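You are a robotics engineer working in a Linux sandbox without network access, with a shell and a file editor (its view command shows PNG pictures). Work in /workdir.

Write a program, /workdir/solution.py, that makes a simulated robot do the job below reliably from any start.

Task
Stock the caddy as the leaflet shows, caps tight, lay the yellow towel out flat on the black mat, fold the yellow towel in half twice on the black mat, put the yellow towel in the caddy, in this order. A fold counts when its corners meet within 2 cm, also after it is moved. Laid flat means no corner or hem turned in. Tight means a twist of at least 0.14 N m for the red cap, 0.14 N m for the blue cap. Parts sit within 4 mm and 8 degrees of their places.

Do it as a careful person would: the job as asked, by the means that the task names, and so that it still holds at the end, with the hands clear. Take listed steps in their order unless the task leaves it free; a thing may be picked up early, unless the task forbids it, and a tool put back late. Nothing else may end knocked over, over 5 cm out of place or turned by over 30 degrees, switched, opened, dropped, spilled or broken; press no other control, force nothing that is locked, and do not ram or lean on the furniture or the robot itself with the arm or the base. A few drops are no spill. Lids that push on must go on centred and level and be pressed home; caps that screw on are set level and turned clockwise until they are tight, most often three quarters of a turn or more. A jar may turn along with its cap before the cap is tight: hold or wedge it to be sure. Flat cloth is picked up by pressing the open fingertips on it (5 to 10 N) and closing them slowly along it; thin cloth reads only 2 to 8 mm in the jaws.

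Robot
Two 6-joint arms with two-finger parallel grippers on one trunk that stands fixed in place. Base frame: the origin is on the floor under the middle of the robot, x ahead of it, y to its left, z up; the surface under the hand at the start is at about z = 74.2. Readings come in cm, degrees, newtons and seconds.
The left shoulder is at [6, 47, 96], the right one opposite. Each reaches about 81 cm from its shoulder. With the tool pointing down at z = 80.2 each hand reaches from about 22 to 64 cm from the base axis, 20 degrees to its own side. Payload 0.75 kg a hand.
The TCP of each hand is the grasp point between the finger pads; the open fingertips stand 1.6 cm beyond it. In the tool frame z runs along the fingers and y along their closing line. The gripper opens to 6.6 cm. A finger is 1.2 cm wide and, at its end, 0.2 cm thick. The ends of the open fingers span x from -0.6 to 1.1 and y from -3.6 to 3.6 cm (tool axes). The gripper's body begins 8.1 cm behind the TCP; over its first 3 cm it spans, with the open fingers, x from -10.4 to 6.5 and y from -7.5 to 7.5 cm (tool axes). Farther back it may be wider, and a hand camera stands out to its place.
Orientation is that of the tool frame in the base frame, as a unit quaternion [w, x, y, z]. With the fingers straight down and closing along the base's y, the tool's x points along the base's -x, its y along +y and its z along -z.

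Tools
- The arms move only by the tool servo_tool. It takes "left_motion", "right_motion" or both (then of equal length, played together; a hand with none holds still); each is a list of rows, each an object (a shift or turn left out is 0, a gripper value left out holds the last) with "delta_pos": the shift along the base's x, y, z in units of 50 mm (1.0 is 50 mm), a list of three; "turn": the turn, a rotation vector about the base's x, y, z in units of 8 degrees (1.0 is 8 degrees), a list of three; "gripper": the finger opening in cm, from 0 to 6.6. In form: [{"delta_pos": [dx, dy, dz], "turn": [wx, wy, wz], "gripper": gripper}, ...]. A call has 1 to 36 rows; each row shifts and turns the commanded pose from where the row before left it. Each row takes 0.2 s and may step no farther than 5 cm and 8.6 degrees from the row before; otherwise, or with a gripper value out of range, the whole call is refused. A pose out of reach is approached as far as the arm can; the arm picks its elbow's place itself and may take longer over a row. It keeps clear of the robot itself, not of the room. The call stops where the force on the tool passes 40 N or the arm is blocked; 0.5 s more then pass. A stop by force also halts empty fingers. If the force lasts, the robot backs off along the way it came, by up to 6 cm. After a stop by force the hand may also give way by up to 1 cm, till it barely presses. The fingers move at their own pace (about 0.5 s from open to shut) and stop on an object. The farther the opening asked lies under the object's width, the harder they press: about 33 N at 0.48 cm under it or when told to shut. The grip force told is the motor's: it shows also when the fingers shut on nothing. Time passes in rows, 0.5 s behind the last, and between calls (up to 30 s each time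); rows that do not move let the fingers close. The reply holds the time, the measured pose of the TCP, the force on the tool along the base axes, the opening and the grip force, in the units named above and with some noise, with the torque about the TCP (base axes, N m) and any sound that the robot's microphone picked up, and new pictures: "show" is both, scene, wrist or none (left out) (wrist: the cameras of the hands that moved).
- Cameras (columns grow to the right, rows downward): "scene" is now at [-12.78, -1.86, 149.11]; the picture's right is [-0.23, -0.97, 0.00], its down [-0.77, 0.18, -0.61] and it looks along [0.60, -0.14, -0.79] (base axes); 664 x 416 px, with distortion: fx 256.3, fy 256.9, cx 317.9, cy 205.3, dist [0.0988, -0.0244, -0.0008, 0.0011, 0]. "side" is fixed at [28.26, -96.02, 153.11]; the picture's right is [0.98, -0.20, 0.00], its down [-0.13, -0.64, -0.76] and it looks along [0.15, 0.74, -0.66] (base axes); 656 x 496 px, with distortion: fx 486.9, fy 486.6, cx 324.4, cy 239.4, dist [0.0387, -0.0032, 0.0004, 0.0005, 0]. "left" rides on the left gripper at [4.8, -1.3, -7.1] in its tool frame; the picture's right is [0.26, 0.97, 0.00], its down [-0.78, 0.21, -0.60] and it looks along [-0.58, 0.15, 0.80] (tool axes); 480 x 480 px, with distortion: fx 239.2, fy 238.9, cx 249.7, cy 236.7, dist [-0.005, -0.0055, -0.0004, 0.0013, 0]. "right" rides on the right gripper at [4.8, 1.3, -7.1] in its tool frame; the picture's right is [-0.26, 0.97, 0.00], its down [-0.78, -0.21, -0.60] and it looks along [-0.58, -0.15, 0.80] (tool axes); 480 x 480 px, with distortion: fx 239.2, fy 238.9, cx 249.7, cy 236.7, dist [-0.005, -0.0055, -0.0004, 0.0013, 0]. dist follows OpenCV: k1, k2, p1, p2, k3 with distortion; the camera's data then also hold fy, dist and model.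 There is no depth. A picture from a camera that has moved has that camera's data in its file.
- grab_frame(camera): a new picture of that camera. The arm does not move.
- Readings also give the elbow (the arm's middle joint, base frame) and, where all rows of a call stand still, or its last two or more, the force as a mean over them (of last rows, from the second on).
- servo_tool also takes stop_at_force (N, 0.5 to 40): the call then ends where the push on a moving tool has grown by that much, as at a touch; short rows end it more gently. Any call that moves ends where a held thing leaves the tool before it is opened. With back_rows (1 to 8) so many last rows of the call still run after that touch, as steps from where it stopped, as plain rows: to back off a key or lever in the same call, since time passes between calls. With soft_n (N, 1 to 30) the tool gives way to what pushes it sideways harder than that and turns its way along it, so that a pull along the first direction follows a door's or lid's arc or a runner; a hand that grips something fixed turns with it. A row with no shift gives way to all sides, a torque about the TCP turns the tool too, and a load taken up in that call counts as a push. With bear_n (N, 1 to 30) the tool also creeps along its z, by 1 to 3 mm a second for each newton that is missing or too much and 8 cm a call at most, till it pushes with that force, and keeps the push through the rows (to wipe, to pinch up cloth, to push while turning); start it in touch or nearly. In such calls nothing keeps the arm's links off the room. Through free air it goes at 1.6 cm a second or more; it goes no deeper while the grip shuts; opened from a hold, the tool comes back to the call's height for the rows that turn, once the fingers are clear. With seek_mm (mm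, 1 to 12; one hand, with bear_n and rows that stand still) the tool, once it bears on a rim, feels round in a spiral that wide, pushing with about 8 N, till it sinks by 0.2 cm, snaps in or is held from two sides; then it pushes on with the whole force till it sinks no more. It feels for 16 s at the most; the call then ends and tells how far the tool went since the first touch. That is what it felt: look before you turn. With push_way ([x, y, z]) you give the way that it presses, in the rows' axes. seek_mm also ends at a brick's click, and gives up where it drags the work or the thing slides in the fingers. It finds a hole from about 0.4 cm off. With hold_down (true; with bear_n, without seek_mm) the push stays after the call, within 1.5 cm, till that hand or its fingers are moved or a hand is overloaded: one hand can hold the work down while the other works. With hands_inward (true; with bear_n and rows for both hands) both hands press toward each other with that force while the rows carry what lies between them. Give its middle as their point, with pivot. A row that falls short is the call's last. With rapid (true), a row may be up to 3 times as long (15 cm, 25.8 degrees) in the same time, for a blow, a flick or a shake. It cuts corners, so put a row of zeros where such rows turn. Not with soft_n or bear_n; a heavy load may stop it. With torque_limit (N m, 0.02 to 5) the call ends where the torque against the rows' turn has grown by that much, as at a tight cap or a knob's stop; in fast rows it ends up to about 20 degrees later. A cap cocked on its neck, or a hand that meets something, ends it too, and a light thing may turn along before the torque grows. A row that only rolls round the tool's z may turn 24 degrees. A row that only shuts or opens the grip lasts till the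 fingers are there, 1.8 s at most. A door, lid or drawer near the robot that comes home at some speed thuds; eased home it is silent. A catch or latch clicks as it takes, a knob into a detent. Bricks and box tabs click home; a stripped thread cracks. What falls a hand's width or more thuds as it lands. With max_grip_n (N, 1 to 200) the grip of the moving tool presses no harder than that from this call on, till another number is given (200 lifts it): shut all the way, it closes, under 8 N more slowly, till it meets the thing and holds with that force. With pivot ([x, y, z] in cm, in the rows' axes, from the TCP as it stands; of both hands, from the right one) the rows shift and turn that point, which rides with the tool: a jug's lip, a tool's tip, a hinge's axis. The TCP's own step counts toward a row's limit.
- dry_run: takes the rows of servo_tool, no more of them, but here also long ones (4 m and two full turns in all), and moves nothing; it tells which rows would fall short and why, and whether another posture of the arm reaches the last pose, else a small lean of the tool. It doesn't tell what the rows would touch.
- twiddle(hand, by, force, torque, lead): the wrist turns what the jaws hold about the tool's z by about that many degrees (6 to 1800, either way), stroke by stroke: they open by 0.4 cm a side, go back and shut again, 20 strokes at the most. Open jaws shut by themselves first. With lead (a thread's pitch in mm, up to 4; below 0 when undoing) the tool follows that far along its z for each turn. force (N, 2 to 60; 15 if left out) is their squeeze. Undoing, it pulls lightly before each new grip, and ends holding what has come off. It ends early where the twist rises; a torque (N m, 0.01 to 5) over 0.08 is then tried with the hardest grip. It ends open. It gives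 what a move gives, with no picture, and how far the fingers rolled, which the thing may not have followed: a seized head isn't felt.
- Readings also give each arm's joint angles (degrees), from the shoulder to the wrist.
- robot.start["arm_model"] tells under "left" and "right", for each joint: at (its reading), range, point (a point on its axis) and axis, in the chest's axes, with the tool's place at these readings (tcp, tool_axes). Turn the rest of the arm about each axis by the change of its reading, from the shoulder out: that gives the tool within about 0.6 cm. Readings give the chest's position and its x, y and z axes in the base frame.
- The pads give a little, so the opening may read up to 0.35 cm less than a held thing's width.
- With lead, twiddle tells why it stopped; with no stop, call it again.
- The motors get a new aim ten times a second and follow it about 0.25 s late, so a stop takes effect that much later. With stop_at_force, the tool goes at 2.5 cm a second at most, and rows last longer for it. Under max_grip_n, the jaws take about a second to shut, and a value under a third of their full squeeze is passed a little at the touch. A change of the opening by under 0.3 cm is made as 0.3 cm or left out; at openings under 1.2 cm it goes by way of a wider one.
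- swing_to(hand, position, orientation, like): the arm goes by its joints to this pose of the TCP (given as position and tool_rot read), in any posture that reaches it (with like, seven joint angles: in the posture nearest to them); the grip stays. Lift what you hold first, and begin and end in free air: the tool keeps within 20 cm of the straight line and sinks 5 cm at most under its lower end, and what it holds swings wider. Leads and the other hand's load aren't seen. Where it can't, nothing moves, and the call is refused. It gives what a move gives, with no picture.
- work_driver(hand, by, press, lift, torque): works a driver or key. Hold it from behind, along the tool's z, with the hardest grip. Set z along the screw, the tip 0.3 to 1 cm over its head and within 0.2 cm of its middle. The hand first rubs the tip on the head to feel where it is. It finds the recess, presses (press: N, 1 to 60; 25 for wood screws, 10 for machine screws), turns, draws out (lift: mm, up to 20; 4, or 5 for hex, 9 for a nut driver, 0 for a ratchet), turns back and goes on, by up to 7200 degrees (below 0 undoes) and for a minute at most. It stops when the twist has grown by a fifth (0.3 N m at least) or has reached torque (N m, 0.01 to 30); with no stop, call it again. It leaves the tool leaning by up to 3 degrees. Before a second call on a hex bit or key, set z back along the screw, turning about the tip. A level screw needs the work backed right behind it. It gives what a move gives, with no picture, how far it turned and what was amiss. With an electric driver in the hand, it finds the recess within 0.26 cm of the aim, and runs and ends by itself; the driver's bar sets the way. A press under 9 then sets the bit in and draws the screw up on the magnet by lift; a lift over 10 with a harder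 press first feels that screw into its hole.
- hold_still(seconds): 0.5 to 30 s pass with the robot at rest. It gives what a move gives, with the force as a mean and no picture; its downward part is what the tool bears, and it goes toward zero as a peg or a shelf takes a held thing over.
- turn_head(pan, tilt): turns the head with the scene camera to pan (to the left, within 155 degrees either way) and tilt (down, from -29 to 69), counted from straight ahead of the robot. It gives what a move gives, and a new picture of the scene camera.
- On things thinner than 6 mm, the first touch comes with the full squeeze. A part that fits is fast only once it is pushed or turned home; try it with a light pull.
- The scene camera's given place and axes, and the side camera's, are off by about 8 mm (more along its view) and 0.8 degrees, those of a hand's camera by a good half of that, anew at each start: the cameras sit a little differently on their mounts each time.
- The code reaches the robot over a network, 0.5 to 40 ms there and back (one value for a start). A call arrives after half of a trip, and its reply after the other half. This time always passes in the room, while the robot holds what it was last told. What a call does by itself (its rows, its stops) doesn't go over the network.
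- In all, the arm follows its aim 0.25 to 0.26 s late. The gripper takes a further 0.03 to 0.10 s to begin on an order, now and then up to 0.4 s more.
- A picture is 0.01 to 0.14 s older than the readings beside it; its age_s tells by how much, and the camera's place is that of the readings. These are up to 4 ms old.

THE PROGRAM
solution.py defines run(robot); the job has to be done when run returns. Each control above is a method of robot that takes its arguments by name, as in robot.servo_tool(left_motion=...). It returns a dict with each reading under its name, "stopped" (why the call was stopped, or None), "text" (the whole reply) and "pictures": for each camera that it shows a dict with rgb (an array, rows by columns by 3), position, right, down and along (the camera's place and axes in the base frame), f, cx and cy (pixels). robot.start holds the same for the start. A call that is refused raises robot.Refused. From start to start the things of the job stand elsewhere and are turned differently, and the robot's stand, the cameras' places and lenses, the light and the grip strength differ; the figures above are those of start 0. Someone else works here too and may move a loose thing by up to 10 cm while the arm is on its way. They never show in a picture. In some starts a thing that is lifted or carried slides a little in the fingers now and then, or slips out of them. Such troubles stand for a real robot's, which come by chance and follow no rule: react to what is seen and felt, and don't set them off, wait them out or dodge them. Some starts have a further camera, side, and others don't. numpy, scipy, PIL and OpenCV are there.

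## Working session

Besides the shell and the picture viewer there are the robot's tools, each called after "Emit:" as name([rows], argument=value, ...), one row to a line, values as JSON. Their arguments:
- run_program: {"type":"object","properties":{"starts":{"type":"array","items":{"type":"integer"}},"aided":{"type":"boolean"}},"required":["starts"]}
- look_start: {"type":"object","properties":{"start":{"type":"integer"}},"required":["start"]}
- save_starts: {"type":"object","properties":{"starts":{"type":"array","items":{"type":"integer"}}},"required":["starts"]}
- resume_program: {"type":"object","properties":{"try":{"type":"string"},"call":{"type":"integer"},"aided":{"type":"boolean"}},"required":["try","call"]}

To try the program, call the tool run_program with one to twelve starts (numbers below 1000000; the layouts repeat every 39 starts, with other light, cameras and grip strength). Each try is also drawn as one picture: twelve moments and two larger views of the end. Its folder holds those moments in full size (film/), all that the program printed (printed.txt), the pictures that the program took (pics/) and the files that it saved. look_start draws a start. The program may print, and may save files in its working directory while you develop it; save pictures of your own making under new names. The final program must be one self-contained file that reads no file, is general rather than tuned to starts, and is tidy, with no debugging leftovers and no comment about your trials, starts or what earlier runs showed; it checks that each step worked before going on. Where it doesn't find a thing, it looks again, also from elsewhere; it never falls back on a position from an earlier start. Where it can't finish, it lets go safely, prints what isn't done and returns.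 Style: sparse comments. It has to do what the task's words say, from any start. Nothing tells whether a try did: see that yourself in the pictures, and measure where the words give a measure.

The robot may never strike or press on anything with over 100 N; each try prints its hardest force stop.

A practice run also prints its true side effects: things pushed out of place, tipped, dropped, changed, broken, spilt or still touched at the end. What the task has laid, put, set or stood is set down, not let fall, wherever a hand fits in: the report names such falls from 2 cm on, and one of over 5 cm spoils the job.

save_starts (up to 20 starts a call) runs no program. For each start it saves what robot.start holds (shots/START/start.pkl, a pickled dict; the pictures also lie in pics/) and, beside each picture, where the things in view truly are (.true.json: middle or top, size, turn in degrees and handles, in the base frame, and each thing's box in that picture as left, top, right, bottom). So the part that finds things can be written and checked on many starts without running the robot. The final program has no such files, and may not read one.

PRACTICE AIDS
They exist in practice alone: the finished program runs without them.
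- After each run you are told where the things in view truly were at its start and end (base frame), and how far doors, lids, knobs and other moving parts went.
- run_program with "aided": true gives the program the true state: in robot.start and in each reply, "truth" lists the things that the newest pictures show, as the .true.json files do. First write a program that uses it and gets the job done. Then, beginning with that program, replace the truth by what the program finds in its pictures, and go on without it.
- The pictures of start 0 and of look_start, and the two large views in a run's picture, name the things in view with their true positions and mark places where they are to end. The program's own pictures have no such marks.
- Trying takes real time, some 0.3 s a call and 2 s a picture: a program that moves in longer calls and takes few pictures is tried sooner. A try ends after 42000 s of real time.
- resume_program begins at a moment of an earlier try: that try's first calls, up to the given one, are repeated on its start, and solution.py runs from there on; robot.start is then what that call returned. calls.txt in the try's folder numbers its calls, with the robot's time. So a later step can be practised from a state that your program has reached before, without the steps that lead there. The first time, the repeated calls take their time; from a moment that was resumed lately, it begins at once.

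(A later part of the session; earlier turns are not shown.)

View /workdir/v/a.png

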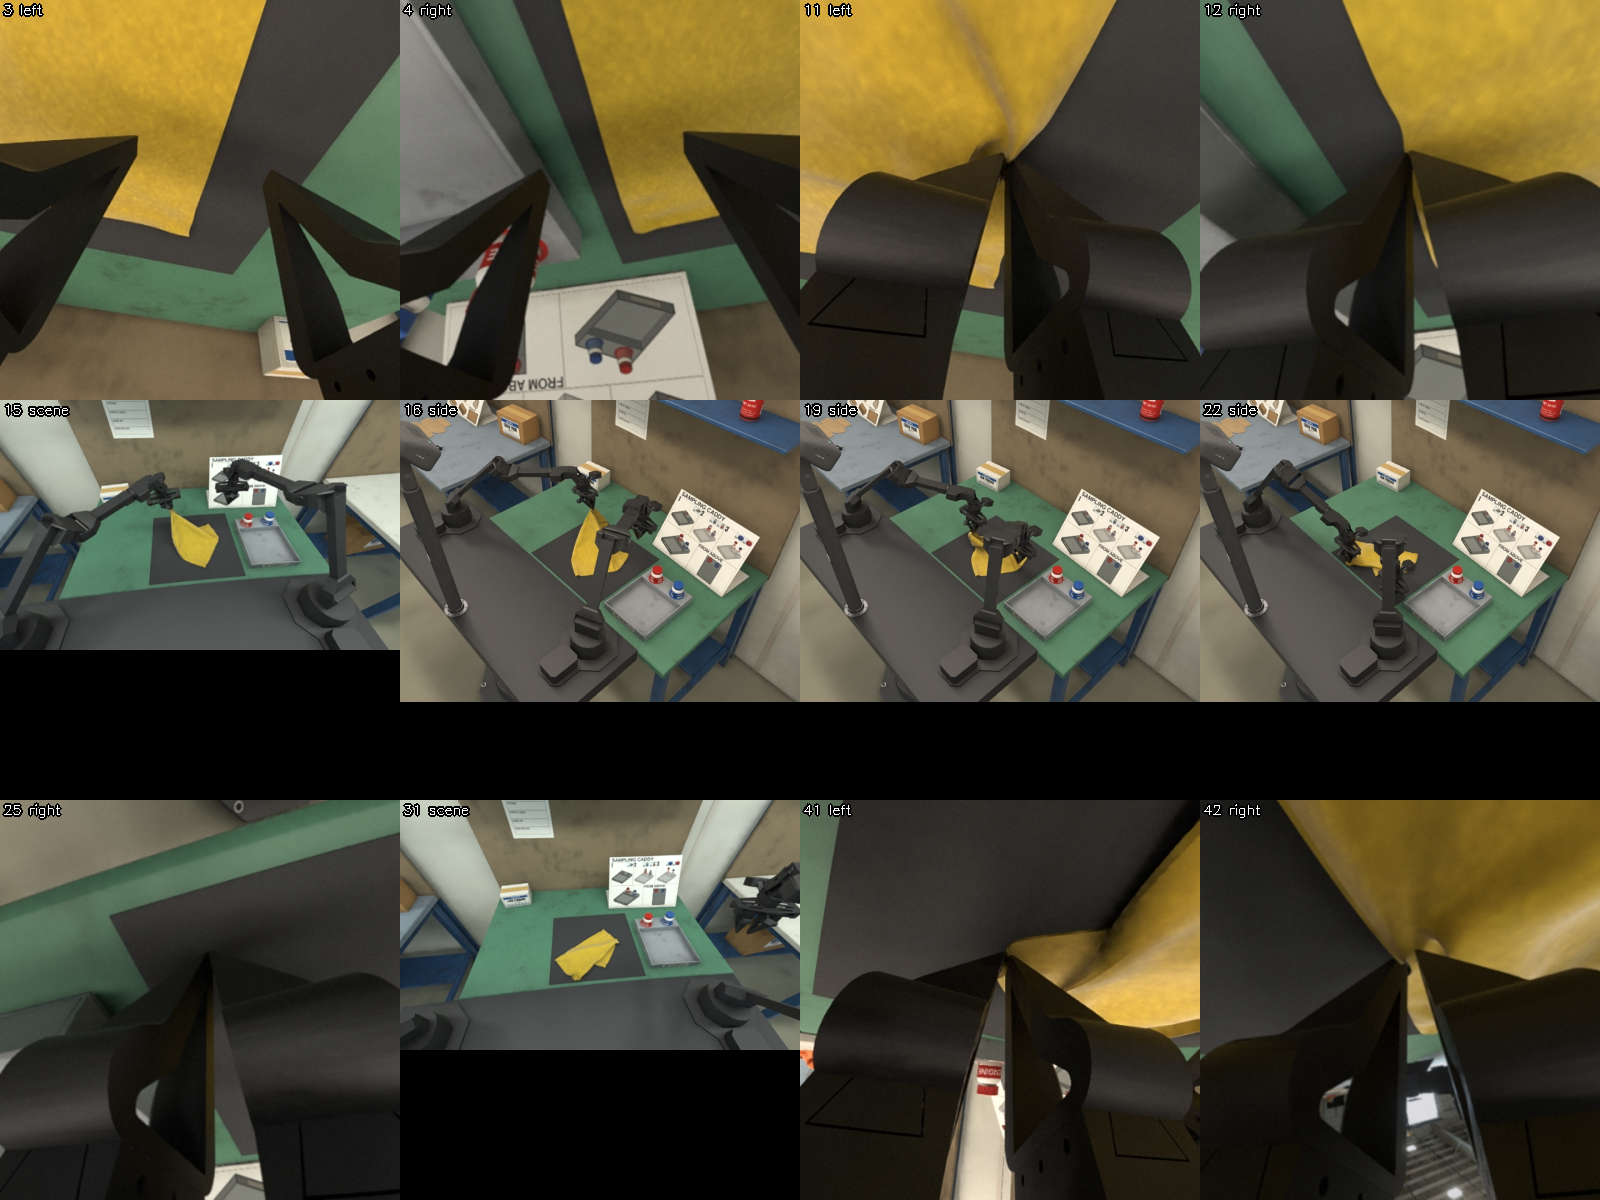

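```bash
cd /workdir; wc -l src/*.py; ls dev runs
```

```text
  127 src/10_base.py
  281 src/20_vision.py
  237 src/30_rig.py
  251 src/40_parts.py
  410 src/50_cloth.py
    8 src/90_main.py
 1314 total
dev:
base0.py
build.sh
cal.py
cal2.py
cam.py
cl0.py
cloth_v1.py
cloth_v2.py
cloth_v3.py
e1.py
e2.py
e3.py
e4.py
e5.py
e6.py
ed.py
exp2.py
exp3.py
fing.py
foot.py
geo.py
lg.py
lib.py
m_cap.py
mk.py
mock.py
mont.py
res.sh
sv.py
t1.py
t10.py
t11.py
t12.py
t2.py
t20.py
t3.py
t4.py
t5.py
t6.py
t7.py
t8.py
t9.py
table.py
tm.py
wv.py

runs:
003_start0
004_start0
004_start5
004_start7
005_start0
005_start1
005_start10
005_start11
005_start19
005_start21
005_start23
005_start32
005_start33
005_start4
005_start6
005_start7
006_start0
006_start10
006_start19
006_start33
007_start10
007_start33
008_start10
008_start5
008_start7
009_start1
009_start10
009_start2
009_start3
009_start4
009_start5
009_start7
010_start0
010_start1
010_start10
010_start11
010_start2
010_start3
010_start4
010_start5
010_start6
010_start7
010_start8
010_start9
011_start10
012_start10
013_start10
014_start10
015_start10
016_start10
017_start10
018_start10
```

```bash
cd /workdir; cat src/50_cloth.py
```

```text
# ---------------------------------------------------------------- the towel

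TOWEL = 32.0
CLOTH = MAT_TOP + 0.2
RELEASE = 3.0
TABLETOP = Chart((16, -72), (76, 58), 0.25)


class Shape:
    """The towel's outline, seen from above."""

    def __init__(self, chart, contour):
        self.cell = chart.cell
        self.rim = np.column_stack([chart.low + contour[:, 0, ::-1] * chart.cell, np.full(len(contour), CLOTH)])
        self.inside = chart.xy[cv2.drawContours(np.zeros(chart.xy.shape[:2], np.uint8), [contour], 0, 1, -1) > 0]
        self.area = len(self.inside) * chart.cell ** 2

    def around(self, point, radius=3.5):
        """The bearing into the cloth from a point of its rim, and the angle that it fills there."""
        near = self.inside[np.linalg.norm(self.inside - point[:2], axis=1) < radius]
        return bearing(near.mean(0) - point[:2]), 360 * len(near) * self.cell ** 2 / (math.pi * radius ** 2)

    def nearest(self, point):
        return self.rim[np.linalg.norm(self.rim - point, axis=1).argmin()]

    def entry(self, point, way):
        """Where the line through `point` along the bearing `way` enters the cloth."""
        offsets = self.rim - point
        aside = abs(offsets @ heading(way + 90))
        depths = offsets[aside < aside.min() + 0.6] @ heading(way)
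        return point + np.median(depths[depths < depths.min() + 1.5]) * heading(way)

    def tip(self, way, near=None, within=4.0):
        """The point of the rim that lies farthest back against the bearing `way`."""
        depth = self.rim @ heading(way)
        if near is not None:
            depth = depth + 3 * np.maximum(np.linalg.norm(self.rim - near, axis=1) - within, 0)
        return self.rim[depth.argmin()]

    def corners(self):
        """Near right, far right, far left and near left, and the bearing of the sides that run ahead."""
        ahead = wrap(cv2.minAreaRect(self.rim[:, :2].astype(np.float32))[2], 90)
        return [self.tip(ahead + 45 + 90 * k) for k in range(4)], ahead

    def stray(self, corners):
        """How far the rim strays from the quadrilateral."""
        polygon = np.array(corners, np.float32)[:, :2].copy()
        return max(abs(cv2.pointPolygonTest(polygon, (float(x), float(y)), True)) for x, y, _ in self.rim)


def spot_towel(view, chart=TABLETOP):
    hue = chart.lay(view, view.share["yellow"], CLOTH) > 0.5
    if hue.sum() * chart.cell ** 2 < 3:
        return None
    paint = chart.lay(view, view.field["yellow"], CLOTH)
    mask = (hue & (paint > 0.3 * np.median(paint[hue]))).astype(np.uint8)
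    return Shape(chart, max(cv2.findContours(mask, cv2.RETR_EXTERNAL, cv2.CHAIN_APPROX_NONE)[0], key=cv2.contourArea))


class Hold:
    """A pinch at a point of the rim; `way` is the bearing from there into the cloth.

    The inner finger stands `depth` in along the bearing `into`; the outer one pushes the rim up against it."""

    def __init__(self, point, way, corner=True, into=None, depth=3.0, aside=0.0, yaw=None, dip=2.0, lean=-24):
        self.point, self.way, self.corner, self.dip, self.lean = point, way, corner, dip, lean
        self.into = way if into is None else into
        self.yaw = self.into + 90 if yaw is None else yaw
        self.grip, self.opening = depth * heading(self.into) + aside, depth + 0.9

    def standing(self, arm):
        middle = at_height(self.point + self.grip - self.opening / 2 * heading(self.into), MAT_TOP)
        return arm.standing(middle, self.yaw, self.lean)

    def pose(self, arm):
        pose = self.standing(arm)[0]
        if pose is None:
            raise Failure(f"the {arm.name} hand can't reach the towel")
        return placing(TIP, pose.at(TIP), rot(*self.dip * heading(self.into - 90)) @ pose.R)

    def find(self, view, within=3.5):
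        shape = spot_towel(view, Chart(self.point - 9, self.point + 9, 0.1))
        point = shape and (shape.tip(self.way, self.point, within) if self.corner else shape.entry(self.point, self.way))
        if shape is None or span(point, self.point) > within + 2:
            raise Failure("the towel is not where it was")
        note("find", point, point - self.point, wrap(shape.around(point)[0] - self.way), shape.around(point)[1])  #dbg
        self.point = point


def fingertips(arm):
    return arm.pose.at(TIP)


class Folder:
    def __init__(self, rig, mat, bay):
        self.rig, self.mat, self.bay = rig, mat, bay
        self.near = mat.p[0] - MAT_SIZE[0] / 2
        self.held, self.splay = {}, 0.0

    def holding(self, arm, point, turn):
        return arm.facing(point, 0 if self.splay else 4, turn, TIP, arm.side * self.splay * vec(0.3, -1, 0))

    def survey(self):
        shape = self.rig.search(spot_towel, "towel")
        report("survey", shape)  #dbg
        return shape

    def glance(self):
        shape = spot_towel(self.rig.overview())
        if shape is None:
            raise Failure("the towel is not in sight")
        report("glance", shape)  #dbg
        return shape

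    def sweep(self, ways, width, force, steps):
        """Bears down and takes the jaws to `width`, while the finger on the side that `ways` points to stands still."""
        rig, left = self.rig, steps
        while left > 0:
            rows = {}
            for arm, way in ways.items():
                side = arm.pose.R[:, 1] * vec(1, 1, 0)
                side = side * np.sign(side @ heading(way))
                widths = np.linspace(arm.width, max(width, 1.3), left + 1).tolist() + [0.0] * (width == 0)
                shift, out = side * (arm.width - width) / 2, heading(arm.outward(arm.read.p))
                slack = at_height(arm.read.p - arm.aim.p + 0.15 * unit(shift) + 0.4 * out * np.clip(2 * unit(shift) @ out, -1, 1), 0)
                rows[arm] = [{"delta_pos": (slack / 5).tolist()}, {"delta_pos": [0, 0, 0]}] + [
                    {"delta_pos": (side * (before - after) / 10).tolist(), "gripper": after}
                    for before, after in zip(widths, widths[1:])] + [{"gripper": width}]
                arm.aim = arm.aim.shifted(slack + shift)
            was = {arm: fingertips(arm) + arm.width / 2 * heading(way) for arm, way in ways.items()}  #dbg
            reply = rig.play(rows, bear_n=force, push_way=DOWN, max_grip_n=30)
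            note("sweep", *(arm.width for arm in ways), "anchor slid", *(fingertips(arm) + arm.width / 2 * heading(way) - was[arm] for arm, way in ways.items()), (reply["stopped"] or "")[:60])  #dbg
            left = left - 1 if reply["stopped"] and any(abs(arm.width - width) > 0.9 for arm in ways) else 0

    def touch(self, goals, force):
        self.rig.steer({arm: goal.raised(3) for arm, goal in goals.items()}, step=2.0)
        self.rig.descend(goals, 1.4, 0.5)
        self.rig.press(goals, force, 4)
        note("pressed", *(arm.pose.to(goal)[:3] for arm, goal in goals.items()), *(fingertips(arm) for arm in goals))  #dbg

    def pinch(self, holds):
        rig = self.rig
        rig.travel({arm: hold.pose(arm).raised(7) for arm, hold in holds.items()}, 88, grip=WIDE_OPEN)
        for arm, hold in holds.items():
            hold.find(rig.look(arm))
        rig.play({arm: [{"gripper": hold.opening}] for arm, hold in holds.items()})
        self.touch({arm: hold.pose(arm) for arm, hold in holds.items()}, 6)
        for arm, hold in holds.items():
            hold.grip = at_height(fingertips(arm) - hold.point, 0) + hold.opening / 2 * heading(hold.into)
        self.sweep({arm: hold.into for arm, hold in holds.items()}, 0, 6, 3)
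        for arm, hold in holds.items():
            self.held[arm] = fingertips(arm), wrap(bearing(arm.pose.R[:, 1]) - 90 - arm.outward(hold.point))
            note("grip", hold.grip)  #dbg
            snap(rig, arm, "shut")  #dbg
        self.lead({arm: [(self.held[arm][0] + 3 * UP, None)] for arm in holds}, 1.5)

    def iron(self, spots, way, yaws):
        """One finger holds the cloth down behind each spot; the other sweeps over it along the bearing `way`."""
        goals = {arm: arm.standing(at_height(spot - 5.8 * heading(way), MAT_TOP), yaws[arm])[0] for arm, spot in spots.items()}
        self.rig.move({arm: [goal.raised(6)] for arm, goal in goals.items()}, step=2.5, grip=0)
        self.touch(goals, 3)
        for arm in spots: snap(self.rig, arm, "anchored")  #dbg
        self.sweep({arm: way + 180 for arm in spots}, WIDE_OPEN, 3, 7)
        for arm in spots: snap(self.rig, arm, "swept")  #dbg
        self.rig.move({arm: [arm.pose.raised(7)] for arm in spots}, step=2.0)
        for arm in spots: snap(self.rig, arm, "ironed")  #dbg

    def lead(self, ways, step=3.0):
        """Leads the fingertips that hold the towel along straight legs, given as (point, yaw)."""
        paths = {arm: [] for arm in ways}
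        for stops in zip(*ways.values()):
            excess = sum(heading(arm.outward(point)) * max(norm(point - arm.shoulder) - FULL_REACH, 0)
                         for arm, (point, _) in zip(ways, stops))
            stops = [(point - excess, yaw) for point, yaw in stops]
            count = max(1, *(math.ceil(norm(point - self.held[arm][0]) / step) for arm, (point, _) in zip(ways, stops)))
            for arm, (point, yaw) in zip(ways, stops):
                start, was = self.held[arm]
                turn = was if yaw is None else np.clip(wrap(yaw - arm.outward(point)), -150, 150)
                paths[arm] += [self.holding(arm, start + (point - start) * k, was + (turn - was) * k)
                               for k in np.arange(1, count + 1) / count]
                self.held[arm] = point, turn
        self.rig.move(paths, step=4.9)
        note("led", *(fingertips(arm) for arm in ways), *(arm.width for arm in self.held))  #dbg
        if not all(0.06 < arm.width < 1.4 for arm in self.held):
            raise Failure("the towel is not in the fingers")

    def release(self, *arms, at=None, rise=0.4, lift=7.0):
        rig = self.rig
        goals = {arm: self.holding(arm, at_height((at or {}).get(arm, self.held[arm][0]), MAT_TOP + rise), self.held[arm][1])
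                 for arm in arms}
        rig.descend(goals, 0.8, 0.0)
        if at:
            rig.settle(goals, 0.3, 2)
        for arm in arms: snap(rig, arm, "down")  #dbg
        rig.jaws(arms, RELEASE)
        note("open", *(fingertips(arm) - goal.at(TIP) for arm, goal in goals.items()))  #dbg
        for arm in arms:
            del self.held[arm]
        self.guide({arm: goal.at(TIP) + lift * UP for arm, goal in goals.items()})
        for arm in arms: snap(rig, arm, "freed")  #dbg

    def guide(self, points):
        """Takes empty fingertips to these points and keeps the way that they face."""
        self.rig.steer({arm: self.holding(arm, point, wrap(bearing(arm.pose.R[:, 1]) - 90 - arm.outward(point)))
                        for arm, point in points.items()}, step=2.0)

    def drop(self):
        """After a failure: whatever is still held is lowered onto the table and let go."""
        for arm in self.held:
            self.held[arm] = fingertips(arm), self.held[arm][1]
        for arm in [arm for arm in self.held if arm.width < 0.06]:
            del self.held[arm]
        if self.held:
            spots = {arm: vec(np.clip(point[0], self.near + 12, self.near + 24), arm.side * np.clip(arm.side * point[1], 4, 24), CLOTH + 3)
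                     for arm, (point, _) in self.held.items()}
            self.rig.travel({arm: arm.facing(spot, 4, self.held[arm][1], TIP) for arm, spot in spots.items()}, 84)
            self.held = {arm: (spot, self.held[arm][1]) for arm, spot in spots.items()}
            self.release(*self.held)
        self.rig.jaws(self.rig.arms, 3.0)

    def trail(self, arm):
        """Hangs the towel from one hand and draws it out across the table, so that a corner trails."""
        point, x = self.held[arm][0], self.near + 14
        start = vec(x, -14 * arm.side, CLOTH + 47)
        self.lead({arm: [(0.75 * at_height(point, CLOTH + 26) + 0.25 * at_height(start, CLOTH + 26), None),
                         (start, -70 * arm.side), (start, None)]}, 4.5)
        snap(self.rig, None, "hang")  #dbg
        self.lead({arm: [(vec(x, 8 * arm.side, CLOTH + 32), None), (vec(x, 31 * arm.side, CLOTH + 11), -70 * arm.side)]})
        shape = self.glance()
        tail = shape.tip(90 * arm.side)
        return shape, Hold(tail, shape.around(tail)[0])

    def beside(self, arm, shape, tail):
        """A hold on one of the edges that meet at the tail."""
        count, options = len(shape.rim), []
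        for step in (1, -1):
            rim = shape.rim[(np.linalg.norm(shape.rim - tail.point, axis=1).argmin() + step * np.arange(count)) % count]
            rim = rim[:(np.linalg.norm(rim - tail.point, axis=1) > 9.5).argmax() + 1]
            bend = abs(np.cross(unit(rim[-1] - rim[0]), rim - rim[0])[:, 2]).max()
            hold = Hold(rim[-1], shape.around(rim[-1])[0], corner=False)
            options.append((hold.standing(arm)[1] + 25 * bend, step, hold))
            note("beside", rim[-1], bend, options[-1][0])  #dbg
        return min(options)[2]

    def lay(self, start, way, apart, depth, end=2.0):
        """Both hands hang the towel over `start` and lay it down, going along the bearing `way`."""
        ahead, across = heading(way), heading(wrap(way, 180) + 90)
        legs = [(0, depth + 6), (0, depth + 6), (0, depth + 2), (0.3, depth - 4), (0.85, 3 + end), (1, end)]
        ways = {}
        for arm in self.rig.arms:
            base, yaw = at_height(start, CLOTH) + across * arm.side * apart / 2, bearing(-across * arm.side) + OPT["yaw"] * arm.side
            first = 0.7 * at_height(self.held[arm][0], CLOTH + 18) + 0.3 * (base + 18 * UP)
            ways[arm] = [(first, None)] + [(base + ahead * share * (depth + 4) + height * UP, yaw) for share, height in legs]
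        self.lead({arm: way[:3] for arm, way in ways.items()}, 4.0)
        snap(self.rig, None, "hang")  #dbg
        self.lead({arm: way[3:] for arm, way in ways.items()})
        return {arm: way[-1][0] for arm, way in ways.items()}

    def apart(self):
        return norm(self.held[self.rig.left][0] - self.held[self.rig.right][0])

    def lay_away(self, apart):
        self.lay(vec(self.near + 3, -3, 0), 0, apart, TOWEL - 3)
        self.release(*self.rig.arms)

    def spread(self, shape):
        """Gets two neighbouring corners into the hands, and lays the towel open by them."""
        rig, options = self.rig, []
        for point in shape.rim[::4]:
            way, angle = shape.around(point)
            if angle < 150:
                arm = min(rig.arms, key=lambda one: span(point, one.shoulder))
                cost = angle + 6 * max(span(point, arm.shoulder) - 58, 0) + 60 * sum(span(point, p) < 3 for p in self.tried)
                options.append((cost - 4 * span(point, shape.inside.mean(0)), len(options), arm, Hold(point, way)))
        arm, hold = min(options)[2:]
        self.tried.append(hold.point)
        self.pinch({arm: hold})
        for swaps_left in (2, 1, 0):
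            other = rig.arms[arm is rig.left]
            shape, tail = self.trail(arm)
            note("kite", norm(fingertips(arm) - tail.point), tail.point, tail.way, shape.around(tail.point)[1])  #dbg
            if norm(fingertips(arm) - tail.point) > 1.15 * TOWEL or not swaps_left:
                break
            self.lead({arm: [(vec(self.near + 14, 26 * arm.side, CLOTH + 2), None)]})
            self.release(arm)
            rig.park(arm)
            self.pinch({other: tail})
            arm = other
        self.pinch({other: self.beside(other, shape, tail)})
        way = -15 * other.side
        self.lay(vec(self.near + 3, 9 * other.side, 0), way, self.apart(), 0.82 * TOWEL, 3.0)
        self.release(other)
        rig.park(other)
        shape = self.glance()
        corner = shape.tip(way)
        hold = Hold(corner, shape.around(corner)[0])
        note("second", corner, hold.way, shape.around(corner)[1], norm(corner - fingertips(arm)))  #dbg
        self.pinch({other: hold})
        self.lay_away(np.clip(self.apart(), 24, TOWEL - 3))

    def near_holds(self, corners, ahead):
        if OPT["hem"]:  #dbg
            return {arm: Hold(corner, ahead - 45 * arm.side, inset=1.7 * heading(ahead) + 1.3 * heading(ahead - 90 * arm.side), yaw=ahead - 90 * arm.side, opening=3.0) for arm, corner in zip(self.rig.arms, (corners[3], corners[0]))}  #dbg
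        return {arm: Hold(corner, ahead - 45 * arm.side, inset=1.9 * heading(ahead - 45 * arm.side), opening=3.2)
                for arm, corner in zip(self.rig.arms, (corners[3], corners[0]))}

    def flatten(self):
        """Gives the corners and the bearing of the towel, once it lies flat on the mat."""
        self.tried = []
        for _ in range(OPT["rounds"]):
            try:
                shape = self.survey()
                corners, ahead = shape.corners()
                sides = [span(corners[k - 1], corners[k]) for k in range(4)]
                diagonals = [span(corners[k], corners[k + 2]) / math.sqrt(2) for k in (0, 1)]
                angles = [shape.around(corner)[1] for corner in corners]
                on_mat = all((abs(self.mat.local(corner)[:2]) < vec(*MAT_SIZE) / 2).all() for corner in corners)
                note("state", shape.area, ahead, vec(*sides), vec(*diagonals), vec(*angles), shape.stray(corners), on_mat)  #dbg
                flat = min(sides + diagonals) > max(TOWEL - 4, max(sides + diagonals) - 2.5) and shape.stray(corners) < 1.3 and max(angles) < 120
                if flat and on_mat and abs(ahead) < 12 and corners[3][1] < 6:
                    return corners, ahead
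                holds = self.near_holds(corners, ahead)
                if sides[0] < TOWEL - 8 or shape.area < 0.65 * TOWEL ** 2 or any(hold.standing(arm)[1] > 60 for arm, hold in holds.items()):
                    self.spread(shape)
                    continue
                self.pinch(holds)
                if sides[0] < TOWEL - 4 or max(angles[0], angles[3]) > 122:
                    self.lay_away(self.apart())
                else:
                    y = np.clip(-13, self.mat.p[1] - 3.5, self.mat.p[1] + 4)
                    ends = self.lay(vec(self.near + TOWEL + 4.7, y, 0), 180, self.apart() - 0.3, TOWEL - 3)
                    self.release(*self.rig.arms, at=ends)
            except Failure as failure:
                note("FAIL", failure)  #dbg
                self.drop()
        raise Failure("the towel doesn't come to lie flat")

    def fold(self, holds, marks, way, length, draw):
        """Folds the held edge over onto `marks`, after drawing the towel back by `draw`."""
        ahead = heading(way)
        self.pinch(holds)
        starts = {arm: at_height(hold.point + hold.grip, CLOTH) for arm, hold in holds.items()}
        depth = np.mean([hold.grip @ ahead for hold in holds.values()])
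        length -= 2 * depth
        legs = [(3.0 - draw, 10), (length / 2 - draw - 2.5, length / 2 - 2), (length - draw - 7, 6)]
        self.lead({arm: [(start + along * ahead + height * UP, holds[arm].yaw) for along, height in legs]
                   for arm, start in starts.items()}, 2.0)
        snap(self.rig, None, "over")  #dbg
        ends = {}
        for arm, mark in marks.items():
            mark.point = mark.point - draw * ahead
            mark.find(self.rig.look(arm), 3.0)
            grip = holds[arm].grip
            ends[arm] = mark.point + grip - (2 * grip @ ahead + 1.3) * ahead
            note("end", mark.point, grip, ends[arm])  #dbg
        self.lead({arm: [(at_height(end, CLOTH + 2), holds[arm].yaw)] for arm, end in ends.items()}, 1.5)
        self.release(*holds, at=ends, rise=0.8, lift=5.0)
        self.iron({arm: mark.point + 1.0 * heading(way + 90 * np.sign(wrap(mark.way - way))) for arm, mark in marks.items()},
                  way, {arm: hold.yaw for arm, hold in holds.items()})

    def halve(self, holds, way, length, spine):
        """Hangs the towel by its middle line, and lays both halves down along `way` with that line at `spine`."""
        self.pinch(holds)
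        ahead, half = heading(way), length / 2
        grips = {arm: at_height(hold.point + hold.grip, CLOTH) for arm, hold in holds.items()}
        middle, end = sum(grips.values()) / 2, at_height(spine, CLOTH)

        def follow(stops, step):
            self.lead({arm: [(stop + grip - middle, holds[arm].yaw) for stop in stops] for arm, grip in grips.items()}, step)

        start = end - (half + OPT["drag"]) * ahead + (half + 2.5) * UP
        follow([middle + (half + 3) * UP, start, start], 3.0)
        snap(self.rig, None, "hang")  #dbg
        follow([end - (half - 1) * ahead + (half - 4) * UP], 2.5)
        snap(self.rig, None, "landed")  #dbg
        follow([end - 4 * ahead + 3 * UP, end + 1.5 * UP], 2.0)
        snap(self.rig, None, "laid")  #dbg
        self.release(*holds, rise=0.9)

    def fold_twice(self, corners, ahead):
        left, right = self.rig.arms
        holds = {arm: Hold((corners[a] + corners[b]) / 2 + OPT["c"] * heading(ahead), ahead - 90 * arm.side, False, depth=2.2, yaw=ahead)
                 for arm, a, b in ((left, 2, 3), (right, 0, 1))}
        y = np.clip(-13, self.mat.p[1] - 4, self.mat.p[1] + 5)
        self.halve(holds, ahead + 180, TOWEL, vec(self.near + 2.5, y, 0))
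        corners, ahead = self.survey().corners()
        note("half", vec(*(span(corners[k - 1], corners[k]) for k in range(4))), ahead, *corners)  #dbg
        self.splay = 30
        holds = {arm: Hold((corners[a] + corners[b]) / 2 + OPT["c"] * heading(ahead + 90), ahead + 90 - 90 * arm.side, False, depth=2.2,
                           yaw=ahead - 90 * arm.side, dip=5, lean=30) for arm, a, b in ((left, 3, 0), (right, 1, 2))}
        self.halve(holds, ahead - 90, TOWEL, vec(self.near + 11, min(self.mat.p[1] + 4, -16), 0))
        self.splay = 0
        corners, ahead = self.survey().corners()
        note("quarter", vec(*(span(corners[k - 1], corners[k]) for k in range(4))), ahead, *corners)  #dbg
        return corners, ahead

    def stow(self, corners, ahead):
        arm, edge = self.rig.right, 0.4 * corners[0] + 0.6 * corners[1]
        hold = Hold(edge, ahead + 90, False, depth=3.6, yaw=ahead, dip=6)
        self.pinch({arm: hold})
        across, floor = vec(0, 1, 0), at_height(self.bay, CADDY_FLOOR) + vec(1.6, 0, 0)
        start = self.held[arm][0]
        self.lead({arm: [(at_height(start - 3 * across, CLOTH + 8), 0), (floor + 13 * across + 8 * UP, 0), (floor + 7 * across + 8 * UP, 0)]}, 2.0)
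        snap(self.rig, None, "rim")  #dbg
        self.lead({arm: [(floor - 3 * across + 6 * UP, 0), (floor - 6.5 * across + 2.5 * UP, 0)]}, 1.5)
        snap(self.rig, None, "laid")  #dbg
        self.release(arm, rise=1.0)
        self.survey()
```

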